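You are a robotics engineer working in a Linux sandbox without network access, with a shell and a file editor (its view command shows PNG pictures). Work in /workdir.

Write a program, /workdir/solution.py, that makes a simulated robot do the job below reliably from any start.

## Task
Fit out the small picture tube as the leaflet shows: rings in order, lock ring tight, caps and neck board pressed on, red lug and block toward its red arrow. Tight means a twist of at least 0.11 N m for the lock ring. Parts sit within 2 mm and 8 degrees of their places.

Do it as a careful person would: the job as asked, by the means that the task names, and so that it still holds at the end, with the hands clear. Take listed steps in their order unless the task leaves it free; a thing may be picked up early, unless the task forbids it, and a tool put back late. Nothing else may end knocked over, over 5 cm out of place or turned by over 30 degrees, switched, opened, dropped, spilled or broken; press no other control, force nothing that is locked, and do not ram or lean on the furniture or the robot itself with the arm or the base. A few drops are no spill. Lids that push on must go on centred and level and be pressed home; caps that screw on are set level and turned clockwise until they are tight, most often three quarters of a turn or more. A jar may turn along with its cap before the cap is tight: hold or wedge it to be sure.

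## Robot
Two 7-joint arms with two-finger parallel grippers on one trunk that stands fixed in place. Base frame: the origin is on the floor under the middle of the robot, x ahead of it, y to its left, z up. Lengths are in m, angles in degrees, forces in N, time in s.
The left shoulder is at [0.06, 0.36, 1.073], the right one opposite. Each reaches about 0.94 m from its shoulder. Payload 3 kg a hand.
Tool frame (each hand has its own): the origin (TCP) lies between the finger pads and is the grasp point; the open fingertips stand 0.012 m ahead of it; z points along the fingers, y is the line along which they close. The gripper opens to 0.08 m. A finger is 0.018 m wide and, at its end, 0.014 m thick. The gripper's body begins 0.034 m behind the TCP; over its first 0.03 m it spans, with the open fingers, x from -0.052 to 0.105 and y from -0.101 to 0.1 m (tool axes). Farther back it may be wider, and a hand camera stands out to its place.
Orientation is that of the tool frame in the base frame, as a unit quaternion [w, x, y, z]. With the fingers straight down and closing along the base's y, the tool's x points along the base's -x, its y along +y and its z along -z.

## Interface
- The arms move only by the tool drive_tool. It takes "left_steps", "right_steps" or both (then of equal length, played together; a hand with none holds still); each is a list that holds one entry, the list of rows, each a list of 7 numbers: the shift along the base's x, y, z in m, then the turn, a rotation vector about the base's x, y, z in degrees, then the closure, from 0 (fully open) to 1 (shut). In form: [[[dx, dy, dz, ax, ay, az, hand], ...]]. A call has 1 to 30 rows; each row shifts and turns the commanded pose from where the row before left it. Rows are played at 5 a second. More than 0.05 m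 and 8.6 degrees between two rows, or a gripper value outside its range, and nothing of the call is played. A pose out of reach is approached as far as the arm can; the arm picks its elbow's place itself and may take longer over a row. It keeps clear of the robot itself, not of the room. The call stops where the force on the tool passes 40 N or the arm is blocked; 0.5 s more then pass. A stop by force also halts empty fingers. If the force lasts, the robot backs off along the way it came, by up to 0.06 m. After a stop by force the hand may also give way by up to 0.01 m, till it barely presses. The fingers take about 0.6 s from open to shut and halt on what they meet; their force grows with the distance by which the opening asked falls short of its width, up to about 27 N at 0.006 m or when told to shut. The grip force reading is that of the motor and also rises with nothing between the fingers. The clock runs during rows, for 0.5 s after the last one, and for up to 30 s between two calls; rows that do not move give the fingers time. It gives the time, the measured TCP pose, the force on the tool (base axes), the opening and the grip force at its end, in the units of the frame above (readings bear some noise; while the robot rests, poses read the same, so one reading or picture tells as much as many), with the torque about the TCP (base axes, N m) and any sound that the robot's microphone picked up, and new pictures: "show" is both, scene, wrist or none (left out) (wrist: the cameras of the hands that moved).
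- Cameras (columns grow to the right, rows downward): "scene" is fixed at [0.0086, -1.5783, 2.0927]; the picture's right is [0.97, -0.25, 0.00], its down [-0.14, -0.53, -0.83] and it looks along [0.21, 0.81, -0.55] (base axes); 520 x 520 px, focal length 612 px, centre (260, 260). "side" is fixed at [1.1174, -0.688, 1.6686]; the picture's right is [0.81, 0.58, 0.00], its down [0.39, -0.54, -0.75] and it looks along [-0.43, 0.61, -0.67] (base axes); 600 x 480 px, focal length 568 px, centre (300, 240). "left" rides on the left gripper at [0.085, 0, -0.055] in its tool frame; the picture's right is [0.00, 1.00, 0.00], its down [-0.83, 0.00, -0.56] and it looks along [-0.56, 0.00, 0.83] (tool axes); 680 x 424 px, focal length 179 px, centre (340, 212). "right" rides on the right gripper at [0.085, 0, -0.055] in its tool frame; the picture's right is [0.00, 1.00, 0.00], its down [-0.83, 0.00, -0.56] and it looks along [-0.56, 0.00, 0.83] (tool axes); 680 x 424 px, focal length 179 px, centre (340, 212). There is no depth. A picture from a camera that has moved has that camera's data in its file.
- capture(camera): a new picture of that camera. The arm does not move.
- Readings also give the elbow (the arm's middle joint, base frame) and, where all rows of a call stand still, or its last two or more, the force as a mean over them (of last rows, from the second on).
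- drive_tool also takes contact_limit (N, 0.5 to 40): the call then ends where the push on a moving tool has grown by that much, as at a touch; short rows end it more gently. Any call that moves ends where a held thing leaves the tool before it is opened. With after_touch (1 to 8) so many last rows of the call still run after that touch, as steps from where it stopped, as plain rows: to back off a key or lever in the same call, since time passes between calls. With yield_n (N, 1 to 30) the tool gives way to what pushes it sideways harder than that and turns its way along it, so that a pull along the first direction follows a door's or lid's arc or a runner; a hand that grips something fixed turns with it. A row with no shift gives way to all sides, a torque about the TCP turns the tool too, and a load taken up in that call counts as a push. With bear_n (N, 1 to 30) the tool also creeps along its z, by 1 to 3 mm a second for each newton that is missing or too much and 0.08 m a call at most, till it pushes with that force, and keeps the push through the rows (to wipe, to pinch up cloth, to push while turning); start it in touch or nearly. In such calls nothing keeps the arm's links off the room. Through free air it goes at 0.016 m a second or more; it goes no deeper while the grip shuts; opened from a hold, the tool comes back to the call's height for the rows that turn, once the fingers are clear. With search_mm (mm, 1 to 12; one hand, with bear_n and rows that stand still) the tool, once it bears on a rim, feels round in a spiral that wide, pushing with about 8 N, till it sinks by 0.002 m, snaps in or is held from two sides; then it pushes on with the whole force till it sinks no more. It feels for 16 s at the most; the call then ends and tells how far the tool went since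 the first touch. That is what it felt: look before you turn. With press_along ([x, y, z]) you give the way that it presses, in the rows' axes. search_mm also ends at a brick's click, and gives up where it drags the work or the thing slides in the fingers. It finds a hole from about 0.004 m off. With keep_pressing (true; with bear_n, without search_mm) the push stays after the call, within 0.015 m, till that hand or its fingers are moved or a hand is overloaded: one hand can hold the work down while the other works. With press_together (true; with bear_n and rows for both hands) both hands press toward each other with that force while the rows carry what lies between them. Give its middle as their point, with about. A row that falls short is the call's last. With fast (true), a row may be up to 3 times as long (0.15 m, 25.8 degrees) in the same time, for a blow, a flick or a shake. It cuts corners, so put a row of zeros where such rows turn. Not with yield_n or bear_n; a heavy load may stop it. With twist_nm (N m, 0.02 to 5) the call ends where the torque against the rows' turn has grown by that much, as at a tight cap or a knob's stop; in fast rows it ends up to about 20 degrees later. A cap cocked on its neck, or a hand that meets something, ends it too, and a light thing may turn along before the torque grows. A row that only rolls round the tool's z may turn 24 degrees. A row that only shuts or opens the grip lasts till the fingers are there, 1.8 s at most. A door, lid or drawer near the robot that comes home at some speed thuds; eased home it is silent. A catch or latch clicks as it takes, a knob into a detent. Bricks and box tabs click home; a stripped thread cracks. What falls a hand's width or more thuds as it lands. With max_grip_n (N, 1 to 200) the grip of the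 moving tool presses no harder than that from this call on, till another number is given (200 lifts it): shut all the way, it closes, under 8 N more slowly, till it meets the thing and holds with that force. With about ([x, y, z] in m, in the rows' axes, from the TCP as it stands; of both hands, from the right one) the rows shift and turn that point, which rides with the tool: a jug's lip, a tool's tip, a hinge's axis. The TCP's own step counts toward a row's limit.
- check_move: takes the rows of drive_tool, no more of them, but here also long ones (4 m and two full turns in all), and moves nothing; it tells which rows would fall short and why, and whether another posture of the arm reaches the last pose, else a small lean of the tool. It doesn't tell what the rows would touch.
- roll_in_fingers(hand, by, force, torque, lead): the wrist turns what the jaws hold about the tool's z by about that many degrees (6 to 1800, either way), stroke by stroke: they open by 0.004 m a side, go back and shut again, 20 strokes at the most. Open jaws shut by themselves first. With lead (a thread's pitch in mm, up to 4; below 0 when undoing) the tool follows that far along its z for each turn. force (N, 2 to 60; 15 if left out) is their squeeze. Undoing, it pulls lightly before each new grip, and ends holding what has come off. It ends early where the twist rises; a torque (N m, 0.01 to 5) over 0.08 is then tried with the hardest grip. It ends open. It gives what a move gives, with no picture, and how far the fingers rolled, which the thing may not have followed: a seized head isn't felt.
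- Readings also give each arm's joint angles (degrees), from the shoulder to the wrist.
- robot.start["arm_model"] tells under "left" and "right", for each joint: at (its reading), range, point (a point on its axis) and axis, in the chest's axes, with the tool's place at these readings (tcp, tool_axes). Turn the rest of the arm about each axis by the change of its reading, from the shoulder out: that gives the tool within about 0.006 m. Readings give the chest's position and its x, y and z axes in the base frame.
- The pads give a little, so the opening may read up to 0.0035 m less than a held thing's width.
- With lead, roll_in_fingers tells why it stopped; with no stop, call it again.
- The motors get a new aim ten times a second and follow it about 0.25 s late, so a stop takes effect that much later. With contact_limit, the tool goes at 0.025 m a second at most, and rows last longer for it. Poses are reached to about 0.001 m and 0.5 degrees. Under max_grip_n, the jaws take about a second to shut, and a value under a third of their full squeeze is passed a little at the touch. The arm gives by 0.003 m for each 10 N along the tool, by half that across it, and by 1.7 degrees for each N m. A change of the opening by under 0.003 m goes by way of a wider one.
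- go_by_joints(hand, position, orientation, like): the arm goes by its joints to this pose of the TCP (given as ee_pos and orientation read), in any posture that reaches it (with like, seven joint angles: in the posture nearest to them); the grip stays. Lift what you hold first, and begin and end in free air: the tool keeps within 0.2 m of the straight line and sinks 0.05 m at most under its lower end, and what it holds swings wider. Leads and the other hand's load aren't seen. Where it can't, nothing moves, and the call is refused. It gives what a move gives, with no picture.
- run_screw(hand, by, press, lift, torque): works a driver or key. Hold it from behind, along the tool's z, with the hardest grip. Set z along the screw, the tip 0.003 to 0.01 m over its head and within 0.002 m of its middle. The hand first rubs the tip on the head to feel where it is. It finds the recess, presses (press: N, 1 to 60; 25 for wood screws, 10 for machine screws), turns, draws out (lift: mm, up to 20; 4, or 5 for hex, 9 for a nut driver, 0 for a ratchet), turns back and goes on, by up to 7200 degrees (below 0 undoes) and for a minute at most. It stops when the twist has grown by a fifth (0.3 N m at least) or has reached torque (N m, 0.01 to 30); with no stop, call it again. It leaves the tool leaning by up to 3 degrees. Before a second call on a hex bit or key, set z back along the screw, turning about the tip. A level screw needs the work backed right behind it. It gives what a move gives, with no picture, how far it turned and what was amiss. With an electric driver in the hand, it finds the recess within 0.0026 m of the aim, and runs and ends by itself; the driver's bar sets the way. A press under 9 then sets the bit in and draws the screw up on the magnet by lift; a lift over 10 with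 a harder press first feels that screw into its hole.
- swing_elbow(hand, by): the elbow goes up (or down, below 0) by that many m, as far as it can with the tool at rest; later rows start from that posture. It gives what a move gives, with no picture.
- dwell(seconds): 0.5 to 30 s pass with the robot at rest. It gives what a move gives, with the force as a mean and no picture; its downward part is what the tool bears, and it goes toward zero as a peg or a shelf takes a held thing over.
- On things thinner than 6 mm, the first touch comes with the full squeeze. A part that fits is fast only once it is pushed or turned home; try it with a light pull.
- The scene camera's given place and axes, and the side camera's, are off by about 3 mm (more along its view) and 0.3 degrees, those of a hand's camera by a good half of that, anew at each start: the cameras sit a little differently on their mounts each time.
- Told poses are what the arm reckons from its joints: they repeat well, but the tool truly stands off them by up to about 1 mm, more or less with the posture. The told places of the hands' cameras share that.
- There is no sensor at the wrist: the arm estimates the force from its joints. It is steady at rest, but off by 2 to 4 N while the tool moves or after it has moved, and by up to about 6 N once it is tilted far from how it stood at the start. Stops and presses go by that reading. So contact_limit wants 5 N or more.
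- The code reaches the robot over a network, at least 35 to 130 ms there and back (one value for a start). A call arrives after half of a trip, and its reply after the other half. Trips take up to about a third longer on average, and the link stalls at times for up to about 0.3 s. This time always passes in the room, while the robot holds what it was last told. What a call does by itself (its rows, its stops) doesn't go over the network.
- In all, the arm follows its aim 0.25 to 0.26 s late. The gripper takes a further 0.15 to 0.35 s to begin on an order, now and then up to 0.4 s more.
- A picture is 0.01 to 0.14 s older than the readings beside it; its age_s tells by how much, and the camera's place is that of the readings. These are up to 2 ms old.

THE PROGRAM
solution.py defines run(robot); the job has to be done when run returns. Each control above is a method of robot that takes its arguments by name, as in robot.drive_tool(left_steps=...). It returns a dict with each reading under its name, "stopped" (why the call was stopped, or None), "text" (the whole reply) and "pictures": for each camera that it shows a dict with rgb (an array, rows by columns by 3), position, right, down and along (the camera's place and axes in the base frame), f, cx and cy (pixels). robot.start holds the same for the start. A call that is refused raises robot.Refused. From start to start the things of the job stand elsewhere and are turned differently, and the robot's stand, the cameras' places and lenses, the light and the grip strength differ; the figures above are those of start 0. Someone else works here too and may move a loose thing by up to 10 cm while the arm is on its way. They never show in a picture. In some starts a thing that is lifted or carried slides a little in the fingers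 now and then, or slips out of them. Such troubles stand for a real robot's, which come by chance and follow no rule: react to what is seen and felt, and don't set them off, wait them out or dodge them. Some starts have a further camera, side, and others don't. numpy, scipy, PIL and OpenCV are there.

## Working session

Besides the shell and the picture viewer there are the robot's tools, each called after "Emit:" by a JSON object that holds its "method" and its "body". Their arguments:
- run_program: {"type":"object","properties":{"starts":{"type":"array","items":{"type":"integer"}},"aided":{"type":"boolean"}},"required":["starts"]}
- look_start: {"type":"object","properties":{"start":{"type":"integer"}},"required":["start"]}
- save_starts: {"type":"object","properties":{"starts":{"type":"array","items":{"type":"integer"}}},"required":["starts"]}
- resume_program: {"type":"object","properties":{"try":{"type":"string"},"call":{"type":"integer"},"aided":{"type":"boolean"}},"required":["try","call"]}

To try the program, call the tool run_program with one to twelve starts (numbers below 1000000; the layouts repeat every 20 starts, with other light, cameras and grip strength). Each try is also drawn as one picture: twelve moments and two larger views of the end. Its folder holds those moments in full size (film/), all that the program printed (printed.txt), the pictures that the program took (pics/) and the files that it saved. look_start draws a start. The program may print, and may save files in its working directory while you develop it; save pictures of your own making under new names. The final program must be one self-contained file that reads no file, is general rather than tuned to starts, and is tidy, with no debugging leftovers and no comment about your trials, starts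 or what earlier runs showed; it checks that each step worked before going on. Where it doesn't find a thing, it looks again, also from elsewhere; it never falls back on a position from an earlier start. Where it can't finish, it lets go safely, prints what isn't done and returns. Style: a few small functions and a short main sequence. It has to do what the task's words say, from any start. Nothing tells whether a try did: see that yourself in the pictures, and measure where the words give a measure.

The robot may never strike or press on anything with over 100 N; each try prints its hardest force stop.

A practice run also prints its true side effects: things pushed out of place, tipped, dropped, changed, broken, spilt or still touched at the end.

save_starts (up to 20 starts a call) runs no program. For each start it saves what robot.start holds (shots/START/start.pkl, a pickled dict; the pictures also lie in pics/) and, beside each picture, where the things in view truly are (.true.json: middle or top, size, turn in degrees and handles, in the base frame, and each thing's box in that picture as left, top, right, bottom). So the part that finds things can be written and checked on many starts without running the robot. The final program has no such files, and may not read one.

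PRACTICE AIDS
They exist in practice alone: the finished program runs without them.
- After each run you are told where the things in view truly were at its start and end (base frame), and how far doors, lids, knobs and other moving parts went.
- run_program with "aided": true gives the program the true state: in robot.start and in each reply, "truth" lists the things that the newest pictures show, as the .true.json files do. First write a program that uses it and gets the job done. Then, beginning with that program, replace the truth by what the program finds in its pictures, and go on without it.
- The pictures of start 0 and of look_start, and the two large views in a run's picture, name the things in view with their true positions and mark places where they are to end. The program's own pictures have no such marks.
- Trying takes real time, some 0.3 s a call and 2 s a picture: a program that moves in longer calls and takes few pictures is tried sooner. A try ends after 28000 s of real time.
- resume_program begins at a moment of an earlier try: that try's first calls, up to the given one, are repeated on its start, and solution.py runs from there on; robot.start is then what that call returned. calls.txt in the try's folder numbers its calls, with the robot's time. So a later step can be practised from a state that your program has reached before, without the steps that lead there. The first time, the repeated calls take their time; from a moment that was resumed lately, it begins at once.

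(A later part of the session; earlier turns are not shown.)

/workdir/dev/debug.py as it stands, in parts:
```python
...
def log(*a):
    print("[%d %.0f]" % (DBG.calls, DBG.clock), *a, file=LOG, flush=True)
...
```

Emit:
{"method": "run_program", "body": {"starts": [0,2,3,9,11,15], "aided": true}}

```text
start 0: the program ran to its end; ended at 353 s after 171 calls; force stops 0; side effects: none; picture: runs/017_start0/film.png
truly, at the start (base frame, m): small picture tube middle [0.768, 0.097, 1.031], turned 9.0 degrees; degaussing coil middle [0.721, 0.412, 0.92], turned -90.0 degrees; small yoke middle [0.72, 0.454, 0.955], turned -90.0 degrees; magnet ring middle [0.745, -0.197, 0.919], turned -7.0 degrees; magnet ring middle [0.811, -0.127, 0.919], turned 2.0 degrees; spacer ring middle [0.679, -0.267, 0.919], turned -88.0 degrees; magnet ring middle [0.675, -0.131, 0.919], turned -7.0 degrees; magnet ring middle [0.747, -0.265, 0.919], turned 2.0 degrees; spacer ring middle [0.813, -0.195, 0.919], turned -88.0 degrees; magnet ring middle [0.743, -0.129, 0.919], turned -7.0 degrees; magnet ring middle [0.677, -0.199, 0.919], turned 2.0 degrees; push-on cap middle [0.632, -0.428, 0.908], turned 24.0 degrees; push-on cap middle [0.617, -0.088, 0.908], turned 73.0 degrees; push-on cap middle [0.598, -0.307, 0.908], turned 35.0 degrees; push-on cap middle [0.607, -0.388, 0.908], turned 90.0 degrees; lock ring middle [0.815, -0.263, 0.923], turned -88.0 degrees
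truly, at the end (base frame, m): small picture tube middle [0.768, 0.098, 1.031], turned 9.0 degrees; degaussing coil middle [0.768, 0.097, 0.972], turned 9.0 degrees; small yoke middle [0.768, 0.093, 1.069], turned 3.0 degrees; magnet ring middle [0.744, -0.198, 0.919], turned -7.0 degrees; magnet ring middle [0.768, 0.098, 1.081], turned 50.0 degrees; spacer ring middle [0.768, 0.098, 1.084], turned -15.0 degrees; magnet ring middle [0.674, -0.132, 0.919], turned -7.0 degrees; magnet ring middle [0.747, -0.266, 0.919], turned 2.0 degrees; spacer ring middle [0.812, -0.195, 0.919], turned -88.0 degrees; magnet ring middle [0.742, -0.13, 0.919], turned -7.0 degrees; magnet ring middle [0.676, -0.2, 0.919], turned 2.0 degrees; push-on cap middle [0.632, -0.428, 0.908], turned 24.0 degrees; push-on cap middle [0.87, 0.21, 0.977], turned 95.0 degrees; push-on cap middle [0.635, 0.172, 0.977], turned 32.0 degrees; push-on cap middle [0.607, -0.388, 0.908], turned 90.0 degrees; lock ring middle [0.814, -0.263, 0.923], turned -88.0 degrees
trouble yoke the yoke doesn't go down the neck
time 353.0 512

start 2: the program ran to its end; ended at 325 s after 173 calls; force stops 0; side effects: none; picture: runs/017_start2/film.png
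truly, at the start (base frame, m): small picture tube middle [0.538, 0.134, 1.031], turned -85.0 degrees; degaussing coil middle [0.512, 0.463, 0.92], turned -88.0 degrees; small yoke middle [0.509, 0.505, 0.955], turned -88.0 degrees; magnet ring middle [0.53, -0.153, 0.919], turned -9.0 degrees; magnet ring middle [0.598, -0.085, 0.919], turned 0.0 degrees; spacer ring middle [0.462, -0.221, 0.919], turned -90.0 degrees; magnet ring middle [0.462, -0.085, 0.919], turned -9.0 degrees; magnet ring middle [0.53, -0.221, 0.919], turned 0.0 degrees; spacer ring middle [0.598, -0.153, 0.919], turned -90.0 degrees; magnet ring middle [0.53, -0.085, 0.919], turned -9.0 degrees; magnet ring middle [0.462, -0.153, 0.919], turned 0.0 degrees; push-on cap middle [0.403, -0.245, 0.908], turned -169.0 degrees; push-on cap middle [0.549, -0.372, 0.908], turned 142.0 degrees; push-on cap middle [0.415, -0.349, 0.908], turned -163.0 degrees; push-on cap middle [0.385, -0.113, 0.908], turned 41.0 degrees; lock ring middle [0.598, -0.221, 0.923], turned -90.0 degrees
truly, at the end (base frame, m): small picture tube middle [0.536, 0.13, 1.031], turned -84.0 degrees; degaussing coil middle [0.536, 0.131, 0.972], turned -84.0 degrees; small yoke middle [0.515, 0.512, 0.955], turned -88.0 degrees; magnet ring middle [0.534, 0.132, 1.066], turned -121.0 degrees; magnet ring middle [0.598, -0.085, 0.919], turned 0.0 degrees; spacer ring middle [0.535, 0.131, 1.07], turned -55.0 degrees; magnet ring middle [0.462, -0.085, 0.919], turned -9.0 degrees; magnet ring middle [0.53, -0.221, 0.919], turned 0.0 degrees; spacer ring middle [0.598, -0.153, 0.919], turned -90.0 degrees; magnet ring middle [0.53, -0.085, 0.919], turned -9.0 degrees; magnet ring middle [0.462, -0.153, 0.919], turned 0.0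 degrees; push-on cap middle [0.429, 0.238, 0.977], turned -92.0 degrees; push-on cap middle [0.549, -0.372, 0.908], turned 142.0 degrees; push-on cap middle [0.415, -0.349, 0.908], turned -163.0 degrees; push-on cap middle [0.617, 0.259, 0.977], turned -59.0 degrees; lock ring middle [0.598, -0.221, 0.923], turned -90.0 degrees
trouble yoke the yoke doesn't go down the neck
trouble yoke the yoke doesn't go down the neck
gave up yoke
time 324.7 476

start 3: the program ran to its end; ended at 260 s after 147 calls; force stops 0; side effects: none; picture: runs/017_start3/film.png
truly, at the start (base frame, m): small picture tube middle [0.674, 0.282, 1.031], turned -92.0 degrees; degaussing coil middle [0.672, 0.608, 0.92], turned -87.0 degrees; small yoke middle [0.669, 0.649, 0.955], turned -87.0 degrees; magnet ring middle [0.697, 0.004, 0.919], turned -8.0 degrees; magnet ring middle [0.764, 0.073, 0.919], turned 1.0 degrees; spacer ring middle [0.631, -0.065, 0.919], turned -89.0 degrees; magnet ring middle [0.628, 0.071, 0.919], turned -8.0 degrees; magnet ring middle [0.699, -0.064, 0.919], turned 1.0 degrees; spacer ring middle [0.765, 0.005, 0.919], turned -89.0 degrees; magnet ring middle [0.696, 0.072, 0.919], turned -8.0 degrees; magnet ring middle [0.629, 0.003, 0.919], turned 1.0 degrees; push-on cap middle [0.616, -0.224, 0.908], turned 66.0 degrees; push-on cap middle [0.53, 0.231, 0.908], turned 166.0 degrees; push-on cap middle [0.549, -0.05, 0.908], turned 20.0 degrees; push-on cap middle [0.693, -0.205, 0.908], turned -84.0 degrees; lock ring middle [0.767, -0.063, 0.923], turned -89.0 degrees
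truly, at the end (base frame, m): small picture tube middle [0.674, 0.282, 1.031], turned -92.0 degrees; degaussing coil middle [0.674, 0.282, 0.972], turned -92.0 degrees; small yoke middle [0.669, 0.282, 1.069], turned -91.0 degrees; magnet ring middle [0.674, 0.282, 1.081], turned -34.0 degrees; magnet ring middle [0.764, 0.073, 0.919], turned 1.0 degrees; spacer ring middle [0.674, 0.281, 1.084], turned -100.0 degrees; magnet ring middle [0.628, 0.071, 0.919], turned -8.0 degrees; magnet ring middle [0.699, -0.064, 0.919], turned 1.0 degrees; spacer ring middle [0.765, 0.005, 0.919], turned -89.0 degrees; magnet ring middle [0.696, 0.072, 0.919], turned -8.0 degrees; magnet ring middle [0.629, 0.003, 0.919], turned 1.0 degrees; push-on cap middle [0.616, -0.224, 0.908], turned 66.0 degrees; push-on cap middle [0.583, 0.404, 0.977], turned 118.0 degrees; push-on cap middle [0.549, -0.05, 0.908], turned 20.0 degrees; push-on cap middle [0.575, 0.166, 0.977], turned 33.0 degrees; lock ring middle [0.767, -0.063, 0.923], turned -89.0 degrees
time 260.4 361

start 9: the program crashed; ended at 124 s after 48 calls; force stops 0; side effects: none; picture: runs/017_start9/film.png
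truly, at the start (base frame, m): small picture tube middle [0.773, 0.219, 1.031], turned -89.0 degrees; degaussing coil middle [0.668, 0.539, 0.92], turned -97.0 degrees; small yoke middle [0.672, 0.581, 0.955], turned -97.0 degrees; magnet ring middle [0.695, -0.051, 0.919], turned -11.0 degrees; magnet ring middle [0.765, 0.015, 0.919], turned -2.0 degrees; spacer ring middle [0.625, -0.116, 0.919], turned -92.0 degrees; magnet ring middle [0.629, 0.02, 0.919], turned -11.0 degrees; magnet ring middle [0.693, -0.119, 0.919], turned -2.0 degrees; spacer ring middle [0.763, -0.053, 0.919], turned -92.0 degrees; magnet ring middle [0.697, 0.017, 0.919], turned -11.0 degrees; magnet ring middle [0.627, -0.048, 0.919], turned -2.0 degrees; push-on cap middle [0.65, -0.283, 0.908], turned -151.0 degrees; push-on cap middle [0.559, -0.11, 0.908], turned 154.0 degrees; push-on cap middle [0.706, -0.276, 0.908], turned -72.0 degrees; push-on cap middle [0.551, -0.25, 0.908], turned -152.0 degrees; lock ring middle [0.761, -0.121, 0.923], turned -92.0 degrees
truly, at the end (base frame, m): small picture tube middle [0.773, 0.219, 1.031], turned -89.0 degrees; degaussing coil middle [0.668, 0.539, 0.92], turned -97.0 degrees; small yoke middle [0.672, 0.581, 0.955], turned -97.0 degrees; magnet ring middle [0.695, -0.051, 0.919], turned -11.0 degrees; magnet ring middle [0.765, 0.015, 0.919], turned -2.0 degrees; spacer ring middle [0.625, -0.116, 0.919], turned -92.0 degrees; magnet ring middle [0.629, 0.02, 0.919], turned -11.0 degrees; magnet ring middle [0.693, -0.119, 0.919], turned -2.0 degrees; spacer ring middle [0.763, -0.053, 0.919], turned -92.0 degrees; magnet ring middle [0.697, 0.017, 0.919], turned -11.0 degrees; magnet ring middle [0.627, -0.048, 0.919], turned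 -2.0 degrees; push-on cap middle [0.65, -0.283, 0.908], turned -151.0 degrees; push-on cap middle [0.559, -0.11, 0.908], turned 154.0 degrees; push-on cap middle [0.706, -0.276, 0.908], turned -72.0 degrees; push-on cap middle [0.551, -0.25, 0.908], turned -152.0 degrees; lock ring middle [0.761, -0.121, 0.923], turned -92.0 degrees
trouble survey not found: board
trouble survey not found: board
gave up survey
Traceback (most recent call last):
  File "solution.py", line 925, in run
    dev_steps(job,[("survey",survey),("coil",fit_coil),("cap",fit_cap),("cap",fit_cap),("yoke",fit_yoke),("purple",lambda j:fit_ring(j,"purple")),("grey",lambda j:fit_ring(j,"grey")),("board",fit_board)])
    ~~~~~~~~~^^^^^^^^^^^^^^^^^^^^^^^^^^^^^^^^^^^^^^^^^^^^^^^^^^^^^^^^^^^^^^^^^^^^^^^^^^^^^^^^^^^^^^^^^^^^^^^^^^^^^^^^^^^^^^^^^^^^^^^^^^^^^^^^^^^^^^^^^^^^^^^^^^^^^^^^^^^^^^^^^^^^^^^^^^^^^^^^^^^^^^^^^^^^^^^
  File "solution.py", line 913, in dev_steps
    log("=====", name); step(job); break
                        ~~~~^^^^^
  File "solution.py", line 752, in fit_coil
    way = take(job, lambda: plan(job, coil, all_round(job.on_tube(COIL_SEAT), 180)))
  File "solution.py", line 663, in take
    way = choose()
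  File "solution.py", line 752, in <lambda>
    way = take(job, lambda: plan(job, coil, all_round(job.on_tube(COIL_SEAT), 180)))
                            ~~~~^^^^^^^^^^^^^^^^^^^^^^^^^^^^^^^^^^^^^^^^^^^^^^^^^^^
  File "solution.py", line 530, in plan
    taking, putting = (effort(hand, combined(ends, hold), job.things(part), width + FINGER_ROOM)
    ^^^^^^^^^^^^^^^
  File "solution.py", line 530, in <genexpr>
    taking, putting = (effort(hand, combined(ends, hold), job.things(part), width + FINGER_ROOM)
                       ~~~~~~^^^^^^^^^^^^^^^^^^^^^^^^^^^^^^^^^^^^^^^^^^^^^^^^^^^^^^^^^^^^^^^^^^^
  File "solution.py", line 502, in effort
    return hand.strain(poses) + np.max([crowding(*arm_balls(hand, stage, gap), things) for stage in descent], 0)
                                        ~~~~~~~~^^^^^^^^^^^^^^^^^^^^^^^^^^^^^^^^^^^^^^
  File "solution.py", line 482, in crowding
    local = np.float32((centres - thing.pose[:3]) @ turned(thing.pose * (1, 1, 1, 1, 0)))
                        ~~~~~~~~^~~~~~~~~~~~~~~~
ValueError: operands could not be broadcast together with shapes (2,79,3) (0,)

start 11: the program ran to its end; ended at 353 s after 174 calls; force stops 1, the hardest at 40 N; side effects: none; picture: runs/017_start11/film.png
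truly, at the start (base frame, m): small picture tube middle [0.693, 0.187, 1.031], turned 87.0 degrees; degaussing coil middle [0.676, 0.489, 0.92], turned -92.0 degrees; small yoke middle [0.676, 0.531, 0.955], turned -92.0 degrees; magnet ring middle [0.717, -0.083, 0.919], turned -9.0 degrees; magnet ring middle [0.786, -0.015, 0.919], turned 0.0 degrees; spacer ring middle [0.649, -0.151, 0.919], turned -90.0 degrees; magnet ring middle [0.65, -0.015, 0.919], turned -9.0 degrees; magnet ring middle [0.717, -0.151, 0.919], turned 0.0 degrees; spacer ring middle [0.785, -0.083, 0.919], turned -90.0 degrees; magnet ring middle [0.718, -0.015, 0.919], turned -9.0 degrees; magnet ring middle [0.649, -0.083, 0.919], turned 0.0 degrees; push-on cap middle [0.718, -0.335, 0.908], turned -168.0 degrees; push-on cap middle [0.649, -0.296, 0.908], turned -89.0 degrees; push-on cap middle [0.529, -0.152, 0.908], turned -166.0 degrees; push-on cap middle [0.785, -0.325, 0.908], turned -22.0 degrees; lock ring middle [0.785, -0.151, 0.923], turned -90.0 degrees
truly, at the end (base frame, m): small picture tube middle [0.704, 0.188, 1.031], turned 87.0 degrees; degaussing coil middle [0.704, 0.188, 0.972], turned -93.0 degrees; small yoke middle [0.676, 0.531, 0.955], turned -92.0 degrees; magnet ring middle [0.717, -0.083, 0.919], turned -9.0 degrees; magnet ring middle [0.786, -0.015, 0.919], turned 0.0 degrees; spacer ring middle [0.649, -0.151, 0.919], turned -90.0 degrees; magnet ring middle [0.65, -0.015, 0.919], turned -9.0 degrees; magnet ring middle [0.717, -0.151, 0.919], turned 0.0 degrees; spacer ring middle [0.785, -0.083, 0.919], turned -90.0 degrees; magnet ring middle [0.718, -0.015, 0.919], turned -9.0 degrees; magnet ring middle [0.649, -0.083, 0.919], turned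 0.0 degrees; push-on cap middle [0.718, -0.335, 0.908], turned -168.0 degrees; push-on cap middle [0.649, -0.296, 0.908], turned -89.0 degrees; push-on cap middle [0.533, -0.15, 0.908], turned -164.0 degrees; push-on cap middle [0.785, -0.325, 0.908], turned -22.0 degrees; lock ring middle [0.785, -0.151, 0.923], turned -90.0 degrees
trouble cap the cap didn't snap on
trouble cap the cap didn't snap on
gave up cap
trouble cap the hand met something
trouble cap the hand met something
gave up cap
trouble yoke a pose was out of reach
trouble yoke a pose was out of reach
gave up yoke
trouble purple a pose was out of reach
trouble purple a pose was out of reach
gave up purple
trouble grey a pose was out of reach
trouble grey a pose was out of reach
gave up grey
time 352.7 494

start 15: the program ran to its end; ended at 394 s after 206 calls; force stops 0; side effects: none; picture: runs/017_start15/film.png
truly, at the start (base frame, m): small picture tube middle [0.706, 0.134, 1.031], turned -90.0 degrees; degaussing coil middle [0.685, 0.437, 0.92], turned -90.0 degrees; small yoke middle [0.684, 0.479, 0.955], turned -90.0 degrees; magnet ring middle [0.68, -0.153, 0.919], turned -9.0 degrees; magnet ring middle [0.748, -0.085, 0.919], turned 0.0 degrees; spacer ring middle [0.612, -0.221, 0.919], turned -90.0 degrees; magnet ring middle [0.612, -0.085, 0.919], turned -9.0 degrees; magnet ring middle [0.68, -0.221, 0.919], turned 0.0 degrees; spacer ring middle [0.748, -0.153, 0.919], turned -90.0 degrees; magnet ring middle [0.68, -0.085, 0.919], turned -9.0 degrees; magnet ring middle [0.612, -0.153, 0.919], turned 0.0 degrees; push-on cap middle [0.664, -0.364, 0.908], turned -48.0 degrees; push-on cap middle [0.661, -0.326, 0.908], turned 83.0 degrees; push-on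 cap middle [0.625, -0.353, 0.908], turned -24.0 degrees; push-on cap middle [0.707, -0.029, 0.908], turned 101.0 degrees; lock ring middle [0.748, -0.221, 0.923], turned -90.0 degrees
truly, at the end (base frame, m): small picture tube middle [0.706, 0.133, 1.031], turned -90.0 degrees; degaussing coil middle [0.707, 0.133, 0.972], turned -90.0 degrees; small yoke middle [0.701, 0.133, 1.069], turned -88.0 degrees; magnet ring middle [0.707, 0.133, 1.081], turned 60.0 degrees; magnet ring middle [0.748, -0.085, 0.919], turned 0.0 degrees; spacer ring middle [0.598, -0.218, 0.92], turned -71.0 degrees; magnet ring middle [0.612, -0.085, 0.919], turned -9.0 degrees; magnet ring middle [0.68, -0.221, 0.919], turned 0.0 degrees; spacer ring middle [0.748, -0.153, 0.919], turned -90.0 degrees; magnet ring middle [0.68, -0.085, 0.919], turned -9.0 degrees; magnet ring middle [0.612, -0.153, 0.919], turned 0.0 degrees; push-on cap middle [0.611, 0.014, 0.977], turned 69.0 degrees; push-on cap middle [0.661, -0.326, 0.908], turned 83.0 degrees; push-on cap middle [0.612, 0.252, 0.977], turned 110.0 degrees; push-on cap middle [0.707, -0.029, 0.908], turned 101.0 degrees; lock ring middle [0.748, -0.221, 0.923], turned -90.0 degrees
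trouble yoke the yoke doesn't go down the neck
trouble grey the ring doesn't go onto the sleeve
trouble grey the ring doesn't go onto the sleeve
gave up grey
time 394.0 573
```

```bash
cd /workdir; cat > tmp/lg.sh <<'E'
#!/bin/bash
# lg.sh RUN START [grep -v pattern]
grep -v -E "${3:-spot|fits}" /workdir/runs/$(printf %03d $1)_start$2/log.txt | sed -E 's/ +/ /g; s/\[ /[/g; s/ \]/]/g; s/ \| true z//; s/(-?)0\.0+e\+00/0/g' | cut -c1-${W:-170}
E
chmod +x tmp/lg.sh; tmp/lg.sh 17 3; echo; tmp/lg.sh 17 11 | head -60
```

```text
[0 0] ===== survey
[5 12] tube tube [0.6739 0.2818 0.9 268.1875 0.] 0.37 err [-0.1 -0.2] yaw 0.2 1.031 tilt 0
[5 12] arrow 0.8338585
[16 36] ===== coil
[16 36] way coil left 1.3 [0.6641 0.7271 0.93 -86.5 10.] [0.6776 0.4007 0.982 268.1875 10.]
[20 45] fine coil [0.6718 0.6068 0.908 -86.6875 0.] 0.28 err [-0.2 -1.2] yaw 0.3 0.920 tilt 0
[24 51] took [0.0004 0.0001 0.0001 0.0035 -0.2582] 0.0237
[27 57] coil in hand [-0.0004 -0. -0.0001 0.4062 -9.3551] 0.23
[31 62] >> l ["stopped in row 6 (left hand): the force on the tool changed by as much as was asked; the commanded pose now lies on the row's line, as far along as the too
[31 62] coil down [0.0001 -0.0001 0. 0.0143 0.2981] [0.2 -0.4 0.1]
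[34 68] coil seated [-0.0001 0.0009 -0.0006 -0.3438 -0.0938] 0.14995547
[34 68] ===== cap
[34 68] way cap right 0.5 [0.6929 -0.2068 0.918 105. -42.] [0.5752 0.1658 0.986 583.1875 -42.]
[39 81] fine cap [0.6931 -0.2035 0.9 0. 0.] 0.67 err [0.1 1.5] yaw 84.0 0.908 tilt 0
[44 87] took [0.0007 -0.0003 -0.0002 -0.2792 -0.1904] 0.0149
[47 95] pin [-0.0017 0.0026] 0.42
[51 99] >> r ["stopped in row 4 (right hand): the force on the tool changed by as much as was asked; the commanded pose now lies on the row's line, as far along as the to
[51 99] cap down [0.0004 0.0001 0.0116 -0.437 -0.124] [0.2 0.1 3.3]
[52 104] >> r ['the right tool went since the first touch: [0.0, -0.0037, -0.0115]', 'heard: snap', 'stopped in row 10 (right hand): it sank and bears again, or is held f
[52 104] cap pressed True [0.0005 -0.0037 -0.0003 -0.0517 -1.0376] [-0.4 0.6 2.8]
[53 105] ===== cap
[53 105] way cap left 0.4 [0.5296 0.23 0.918 0. 15.] [0.5827 0.4037 0.986 313.1875 15.]
[58 123] fine cap [0.5297 0.2311 0.9 0. 0.] 0.62 err [-0.3 0.1] yaw 14.0 0.908 tilt 0
[63 129] took [-0.0003 -0.0001 -0.0002 -0.1328 -0.1818] 0.0147
[66 135] pin [0.0019 -0.0001] 0.42
[69 138] >> l ["stopped in row 4 (left hand): the force on the tool changed by as much as was asked; the commanded pose now lies on the row's line, as far along as the to
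[69 138] cap down [0.0004 -0. 0.0105 -0.134 -0.5323] [-0.6 0.7 0.6]
[70 141] >> l ['the left tool went since the first touch: [-0.0017, 0.0005, -0.0102]', 'heard: snap', 'stopped in row 10 (left hand): it sank and bears again, or is held 
[70 141] cap pressed True [-0.0018 0.0006 -0.0005 -0.1514 -0.1745] [0.2 0.6 -0.8]
[71 142] ===== yoke
[71 142] way yoke left 0.8 [0.6729 0.6518 0.988 285. -45.] [0.6739 0.2818 1.102 553.1875 -45.]
[75 148] fine yoke [0.6735 0.6498 0.908 -86.625 0.] 0.68 err [4.5 0.8] yaw 0.4 0.955 tilt 0
[75 148] way yoke left 0.7 [0.6735 0.6498 0.988 228.375 -45.] [0.6739 0.2818 1.102 583.1875 -45.]
[79 153] fine yoke [0.6737 0.6499 0.908 -87.75 0.] 0.67 err [4.7 0.9] yaw -0.8 0.955 tilt 0
[84 160] took [-0.0003 -0.0005 -0.0002 -0.2863 -0.1368] 0.0267
[90 175] yoke down [0. 0. 0.0001 -0.1638 0.1368] [-0.7 -1.3 0.1]
[91 176] ===== purple
[91 176] way purple left 0.1 [0.694 0.0015 0.9269 225. -40.] [0.6704 0.281 1.1359 553.1875 -40.]
[95 181] fine purple [0.6971 0.0038 0.918 -5.25 0.] 0.35 err [0.1 -0.2] yaw 2.8 0.919 tilt 0
[100 188] took [0.0002 -0.0001 -0.0005 -0.3872 -0.1263] 0.0407
[103 193] ring in hand [0.0002 0. -0.0009] 0.29
[103 193] neck [-0.0001 0.0009] 0.41
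[108 200] ring down [0. -0. 0.0007 -0.2522 0.1284] [0.3 -0.2 1.2]
[109 201] ===== grey
[109 201] way grey left 0.1 [0.6269 -0.0667 0.9269 210. -40.] [0.6702 0.2819 1.1359 553.1875 -40.]
[113 207] fine grey [0.6304 -0.0651 0.918 0. 0.] 0.41 err [-0.6 -0.1] yaw 89.0 0.919 tilt 0
[117 213] took [-0.0003 0.0004 0.0001 -0.0568 0.1084] 0.038
[120 219] ring in hand [0.0018 -0.001 -0.0004] 0.26
[120 219] neck [-0.0003 -0.0014] 0.47
[124 225] ring down [-0.0001 -0.0006 0.0004 -0.2969 0.0092] [3.4 -1.6 3.5]
[125 227] ===== board
[125 227] way board left 0.1 [0.6742 0.5482 0.94 3.75 0.] [0.6735 0.2813 1.194 358.1875 0.]
[130 236] fine board [0.6759 0.5479 0.908 -86.5312 0.] 0.35 
[135 242] took [0.0003 -0.0002 -0.0003 0.2005 0.1183] 0.0292
[138 247] board in hand [-0.0028 0.0009 0.002 -0.25 0.] 0.36
[138 247] neck [0.0002 0.0007] 0.43
[143 251] >> l ["stopped in row 5 (left hand): the force on the tool changed by as much as was asked; the commanded pose now lies on the row's line, as far along as the t
[143 251] board down [0.0008 -0.0002 0.0052 -0.0208 0.] [0.3 -1.2 -2.6]
[144 256] >> l ['the left tool went since the first touch: [0.0003, -0.0001, -0.0057]', 'heard: snap', 'stopped in row 10 (left hand): it sank and bears again, or is held
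[144 256] board pressed True [0.0009 -0.0002 -0.0023 -0.021 0.1109] [-3.3 -1.8 0.7]

[0 0] ===== survey
[5 11] tube tube [0.6938 0.1875 0.9 87.375 0.] 0.46 err [0.8 0.5] yaw 0.4 1.031 tilt 0
[5 11] arrow 0.69179326
[12 30] ===== coil
[12 30] way coil left 1.3 [0.6788 0.6087 0.93 268.75 10.] [0.6993 0.3064 0.982 267.375 10.]
[16 40] fine coil [0.676 0.489 0.908 88.5625 0.] 0.38 err [0. -0.] yaw 0.6 0.920 tilt 0
[20 46] took [0.0005 0.0002 -0.0003 -0.1739 0.0684] 0.0237
[23 52] coil in hand [0. -0.0013 0.0004 -0.4375 -11.7052] 0.30
[26 56] >> l ["stopped in row 4 (left hand): the force on the tool changed by as much as was asked; the commanded pose now lies on the row's line, as far along as the too
[26 56] coil down [0.0001 0. 0.0171 -0.4309 -0.0121] [-1.2 -2.3 -0.5]
[28 64] >> l ['the left tool went since the first touch: [0.0016, 0.0007, 0.0001]', 'stopped in row 10 (left hand): it sank and bears again, or is held from two sides; th
[28 64] coil search [0.0013 0.0003 0.0004 -0.6934 0.1358] [-1.7 -0.5 -0.3]
[31 70] coil seated [0.0003 0.001 -0.0002 -0.25 0.3125] 0.2593838
[31 70] ===== cap
[31 70] way cap left 0.4 [0.5281 -0.1535 0.918 150. -15.] [0.7942 0.3021 0.986 222.375 -15.]
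[35 80] fine cap [0.5295 -0.1515 0.9 0. 0.] 0.74 err [0.5 0.5] yaw -14.0 0.908 tilt 0
[40 86] took [-0. 0. 0.0006 -0.0608 0.0675] 0.0153
[43 93] pin [0.0013 0.0005] 0.49
[44 94] >> l ['the left forearm leant on something, up to 11 N'] [0.7958 0.3045 1.0043 -137.9153 -15.0697] [-0.3 0.4 -0.6]
[45 95] >> l ['the left forearm leant on something, up to 8 N'] [0.7952 0.3023 1.0043 -137.9245 -15.2165] [-1.3 0.9 -0.9]
[46 96] >> l ['the left forearm leant on something, up to 6 N'] [0.7951 0.3021 1.0041 -138.0252 -15.0749] [-0.8 1. -0.8]
[47 97] >> l ['the left forearm leant on something, up to 21 N', 'stops so far: 1', 'stopped in row 3 (left hand): the arm was blocked; the commanded pose is now the meas
[47 97] cap down [0.0008 -0.0008 0.0164 -0.2644 -0.2409] [-1.2 -0.9 -0.4]
[48 104] >> l ['the left tool went since the first touch: [-0.0034, 0.0059, -0.0053]', 'the left forearm leant on something, up to 14 N', 'stops so far: 1', 'stopped in r
[48 104] cap pressed False [-0.0018 0.0043 0.0067 0.072 -0.4735] [-0.9 -0.2 2.9]
[48 104] TROUBLE cap the cap didn't snap on
[49 110] >> l ['stops so far: 1'] [0.5289 -0.1512 0.9429 -209.6901 -15.0028] [-0.3 -1.2 2.3]
[50 112] >> l ['stops so far: 1', "stopped in row 6 (left hand): the force on the tool changed by as much as was asked; the commanded pose now lies on the row's line, as 
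[51 113] >> l ['stops so far: 1'] [0.5293 -0.151 0.919 -209.7011 -14.8638] [-1.2 -1.3 0.5]
[52 114] >> l ['stops so far: 1'] [0.5294 -0.151 0.919 -209.7011 -14.8638] [-1.1 -1.1 0.3]
[53 120] >> l ['stops so far: 1'] [0.3594 0.5104 1.2524 -135.8442 -0.0431] [-2.4 0.4 0.7]
[54 121] >> r ['stops so far: 1'] [0.3593 -0.5088 1.2546 132.0985 -0.093] [0.7 0.2 1.1]
[54 121] ===== cap
[54 121] way cap left 0.4 [0.5295 -0.1515 0.918 150. -15.] [0.7942 0.3021 0.986 222.375 -15.]
[55 131] >> l ['stops so far: 1'] [0.4735 -0.0894 0.9946 -210.4524 -36.1267] [-2.4 -1.3 -0.5]
[57 132] >> l ['stops so far: 1'] [0.5298 -0.1518 0.9577 -210.6412 -14.921] [-1.3 -1.2 2.4]
[58 132] fine cap [0.5315 -0.1514 0.9 0. 0.] 0.77 err [0.5 -0.4] yaw -14.0 0.908 tilt 0
[58 132] way cap left 0.4 [0.5315 -0.1514 0.918 510. -15.] [0.7942 0.3021 0.986 222.375 -15.]
[59 137] >> l ['stops so far: 1'] [0.4759 -0.0896 0.9948 -210.4693 -36.3997] [-1.4 -2.4 0.8]
[61 139] >> l ['stops so far: 1'] [0.5319 -0.1515 0.9578 -210.4819 -14.9403] [-3. 0.3 1.]
[62 139] fine cap [0.5319 -0.1515 0.9 0. 0.] 0.76 err [0.9 -0.5] yaw -14.0 0.908 tilt 0
[63 140] >> l ['stops so far: 1'] [0.5326 -0.1517 0.9458 -210.5206 -15.174] [-1.8 1.1 2.]
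[64 141] >> l ['stops so far: 1'] [0.5326 -0.1517 0.9458 -210.5206 -15.174] [-1.5 1.3 2.2]
[65 142] >> l ['stops so far: 1'] [0.5318 -0.1511 0.9456 -210.5206 -15.174] [-1.4 0.5 2.8]
[66 144] >> l ['stops so far: 1'] [0.5315 -0.1517 0.918 -210.5206 -15.174] [-1.5 0.3 -0.6]
[67 145] >> l ['stops so far: 1'] [0.5316 -0.1516 0.9176 -210.5206 -15.174] [-1.5 0.5 -0.9]
[67 145] took [-0.0003 -0.0001 -0.0004 -0.5206 -0.174] 0.0151
[68 146] >> l ['stops so far: 1'] [0.5318 -0.1509 0.9423 -210.5206 -15.174] [-1.1 -0.6 1.6]
[69 152] >> l ['stops so far: 1'] [0.7788 0.289 1.0199 -138.1717 -15.1722] [-1.5 -0.8 -0.5]
[70 152] pin [0.0006 -0.0055] 0.36
[71 153] >> l ['stops so far: 1'] [0.7939 0.2974 1.0029 -138.1661 -15.2783] [-0.3 -1.3 1.]
[72 154] >> l ['stops so far: 1'] [0.7947 0.2969 1.0036 -138.0618 -15.1669] [-0.5 -1.7 0.]
[73 155] >> l ['stops so far: 1'] [0.7948 0.2969 1.0037 -138.0618 -15.1669] [-0.2 -2.1 -0.2]
[74 156] >> l ['stops so far: 1'] [0.7942 0.2963 0.9868 -138.0618 -15.1669] [-1.3 -1.7 1.6]
[74 156] cap down [-0.0005 -0.0003 0.0008 -0.4368 -0.1669] [-1.3 -1.7 1.6]
[75 164] >> l ['the left tool went since the first touch: [0.003, 0.001, -0.0005]', 'stops so far: 1', 'stopped in row 10 (left hand): it sank and bears again, or is held
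[75 164] cap pressed False [0.0024 0.0009 -0.0016 -1.2385 -0.5206] [-5.4 -1.2 2.5]
[75 164] TROUBLE cap the cap didn't snap on
[76 170] >> l ['stops so far: 1'] [0.5322 -0.152 0.9428 -209.8874 -15.0538] [-1. -1.8 2.2]
[77 172] >> l ['stops so far: 1'] [0.5324 -0.1519 0.9178 -209.9025 -15.0245] [-1.5 -0.8 2.2]
```

```bash
cd /workdir; ls; cat mk.sh; wc -l src/*.py dev/*.py; cat src/a_head.py src/b_see.py
```

```text
__pycache__
dev
mk.sh
pics
runs
shots
solution.py
src
start0
tmp
#!/bin/bash
# mk.sh MAIN.py : development build;  mk.sh : final build
cd /workdir
if [ -z "$1" ]; then cat src/*.py | grep -v '#dbg' | sed 's/  #rel$//' > solution.py
else (cat src/*.py | grep -v '#rel$'; cat dev/debug.py "$@") > solution.py; fi
python3 -m py_compile solution.py && wc -l solution.py
   86 src/a_head.py
   94 src/b_see.py
  106 src/c_models.py
  171 src/d_hand.py
   78 src/e_plan.py
  180 src/f_job.py
  162 src/g_steps.py
   76 dev/base.py
   45 dev/debug.py
   13 dev/e1.py
   28 dev/e10.py
   32 dev/e2.py
   38 dev/e3.py
   24 dev/e4.py
   34 dev/e5.py
   33 dev/e6.py
   24 dev/e7.py
   26 dev/e8.py
   35 dev/e9.py
   34 dev/m1.py
    4 dev/m2.py
 1323 total
"""Fits out the small picture tube: coil, caps, yoke, rings, lock ring and neck board.

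A part's pose is (x, y, z, yaw, pitch), with z at its underside. The tool's pose has the
same form; at a pitch below 0 the camera leads and looks down past the fingers.
"""
import itertools
from types import SimpleNamespace

import cv2
import numpy as np
from scipy.spatial.transform import Rotation

TABLE, BOARD = 0.900, 0.908
NECK_TOP, SLEEVE_TOP, COLLAR_TOP = 1.162, 1.117, 1.080
PIN_TOP, COIL_SEAT, CAP_SEAT, YOKE_SEAT = 0.980, 0.960, 0.968, 1.022
RING_REST, RING_THICKNESS = 0.918, 0.003
POSTS = np.array([(x, y, 0) for x in (-0.119, 0.119) for y in (-0.095, 0.095)])
RING_ORDER = ["purple", "purple", "grey", "green", "green", "grey", "blue", "blue"]


class Trouble(Exception):
    """A step did not work out."""


# ---------------------------------------------------------------- geometry

def wrap(angle, period=360):
    return (angle + period / 2) % period - period / 2


def heading(vector):
    return np.degrees(np.arctan2(vector[..., 1], vector[..., 0]))


def turned(pose):
    """Rotation matrices of poses."""
    yaw, pitch = np.radians(pose[..., 3]), np.radians(pose[..., 4])
    c, s, cp, sp = np.cos(yaw), np.sin(yaw), np.cos(pitch), np.sin(pitch)
    rows = [[c * cp, -s, -c * sp], [s * cp, c, -s * sp], [sp, 0 * c, cp]]
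    return np.moveaxis(np.array(rows), (0, 1), (-2, -1))


def placed(points, pose):
    """Points of a part in the base frame."""
    pose = np.asarray(pose, float)
    return np.atleast_2d(points) @ np.swapaxes(turned(pose), -1, -2) + pose[..., None, :3]


def on_tool(points, pose):
    """Points of the tool frame in the base frame."""
    return placed(np.multiply(points, (-1, 1, -1)), pose)


def circle(radius, z, n=24, x=0, y=0):
    a = np.linspace(0, 2 * np.pi, n, endpoint=False)
    return np.c_[x + radius * np.cos(a), y + radius * np.sin(a), np.full(n, z)]


def frame(half_x, half_y, z, n=7, share=0.7):
    """Points along the four sides of a rectangle, short of its corners."""
    t = np.linspace(-share, share, n)
    return np.array([(u * half_x, v * half_y, z) for s in (-1, 1) for a in t for u, v in ((a, s), (s, a))])


def lattice(*axes):
    return np.stack(np.meshgrid(*axes, indexing="ij"), -1).reshape(-1, len(axes))



def moved(pose, shift=(0, 0, 0), up=0.0, yaw=0.0):
    return pose + np.array([shift[0], shift[1], shift[2] + up, yaw, 0])


def combined(parts, hold):
    """Tool poses that hold level parts at the given poses; hold is the tool's pose in the part's frame."""
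    parts = np.asarray(parts, float)
    return np.concatenate([placed(hold[:3], parts)[..., 0, :], parts[..., 3:] + hold[3:]], -1)


def all_round(pose, step=15):
    return np.array([moved(pose, yaw=yaw) for yaw in range(0, 360, step)])


def seen_from(part, tool):
    """The hold that the tool has on the part."""
    return np.r_[(tool - part)[:3] @ turned(part), (tool - part)[3:]]


# ---------------------------------------------------------------- seeing

HUES = {  # log(red / green), log(blue / green); then their spreads
    "purple": ((0.35, 0.45), (0.17, 0.22)), "blue": ((-0.28, 0.42), (0.22, 0.22)),
    "green": ((-0.42, -0.40), (0.24, 0.22)), "orange": ((0.62, -0.78), (0.20, 0.28)),
    "red": ((0.85, -0.12), (0.28, 0.18)),
}


def ramp(value, low, high):
    return np.clip((value - low) / (high - low), 0, 1)


def colour_maps(rgb):
    """How well each pixel matches each colour. Shades of grey are told by their surroundings."""
    def tone(image):
        red, green, blue = np.log(image + 7.0).transpose(2, 0, 1)
        return np.dstack([red - green, blue - green]), (red + green + blue) / 3
    (hue, light), (hue_around, light_around) = tone(rgb), tone(cv2.medianBlur(np.uint8(rgb), 51))
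    maps = {name: np.exp(-0.5 * (((hue - mean) / spread) ** 2).sum(2)) for name, (mean, spread) in HUES.items()}
    pale = np.exp(-0.5 * (((hue - hue_around - (-0.13, 0.24)) / (0.11, 0.12)) ** 2).sum(2))
    maps["grey"] = pale * ramp(light - light_around, -0.8, -0.4)
    maps["white"] = ramp(light - light_around, 0.1, 0.45)
    maps["black"] = ramp(light - light_around, -0.3, -0.9)
    coolness = hue[..., 1] - hue[..., 0]
    maps["dark"] = ramp(light - np.median(light[:260, 150:530]), 0, -0.5)
    maps["cool"] = ramp(coolness - np.percentile(coolness[:260, 150:530], 30), 0.05, 0.3)
    return {name: np.float32(image) for name, image in maps.items()}


class View:
    """A picture of a hand camera that can be read at points in space, except behind the hand's own parts."""

    def __init__(self, picture, shift, own_parts=()):
        self.place = np.array(picture["position"]) + shift
        self.axes = np.array([picture[k] for k in ("right", "down", "along")])
        self.f, self.centre = picture["f"], np.array([picture["cx"], picture["cy"]]) - 0.5
        self.rgb = cv2.GaussianBlur(np.float32(picture["rgb"]), (0, 0), 0.7)
        self.maps = colour_maps(self.rgb)
        for corners in own_parts:
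            outline = cv2.convexHull(np.int32(self.pixels(corners)))
            cv2.fillConvexPoly(self.rgb, outline, [np.nan] * 3)
            for image in self.maps.values():
                cv2.fillConvexPoly(image, outline, 0)

    def pixels(self, points):
        local = np.float32((points - self.place) @ self.axes.T)
        return np.float32(self.centre + self.f * local[..., :2] / np.maximum(local[..., 2:], 1e-3))

    def read(self, image, points):
        return cv2.remap(image, self.pixels(points), None, cv2.INTER_LINEAR)

    def on_plane(self, point, height):
        """Where the line of sight through the point is at that height."""
        return self.place + (point - self.place) * (height - self.place[2]) / (point[2] - self.place[2])


def colour_score(views, cues):
    """How well a part matches at poses; a cue is a colour, points that have it and points that lack it."""
    def share(colour, points, poses):
        return np.mean([view.read(view.maps[colour], placed(points, poses)).mean(1) for view in views], 0)
    return lambda poses: np.exp(np.mean([np.log(np.maximum(share(colour, has, poses) - share(colour, lacks, poses), 0.02))
                                         for colour, has, lacks in cues], 0))


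def contrast(view, inner, outer):
    a, b = view.read(view.rgb, inner), view.read(view.rgb, outer)
    return np.nan_to_num(np.tanh(2 * np.linalg.norm(a - b, axis=2) / (a + b + 50).mean(2))).mean(1)


def edge_score(views, edges):
    """How much contrast there is across the (inner, outer) point pairs of a part at poses."""
    inner, outer = (np.vstack(side) for side in zip(*edges))
    return lambda poses: np.mean([contrast(view, placed(inner, poses), placed(outer, poses)) for view in views], 0)


def search(score, pose, span, step):
    """The best pose within span of the given one, and its score."""
    span, step = np.array(span, float), np.array(step, float)
    for _ in range(6):
        grid = pose + lattice(*[d * np.arange(-round(s / d), round(s / d) + 1) for s, d in zip(span, step)])
        scores = np.concatenate([score(part) for part in np.array_split(grid, len(grid) // 4000 + 1)])
        pose, span, step = grid[scores.argmax()], step * (span > 0), step / 2
    return pose, scores.max()


def rim(radius, z, width=0.0007, **where):
    return circle(radius - width, z, **where), circle(radius + width, z, **where)


def border(half_x, half_y, z, width=0.0015, **how):
    return frame(half_x - width, half_y - width, z, **how), frame(half_x + width, half_y + width, z, **how)
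```

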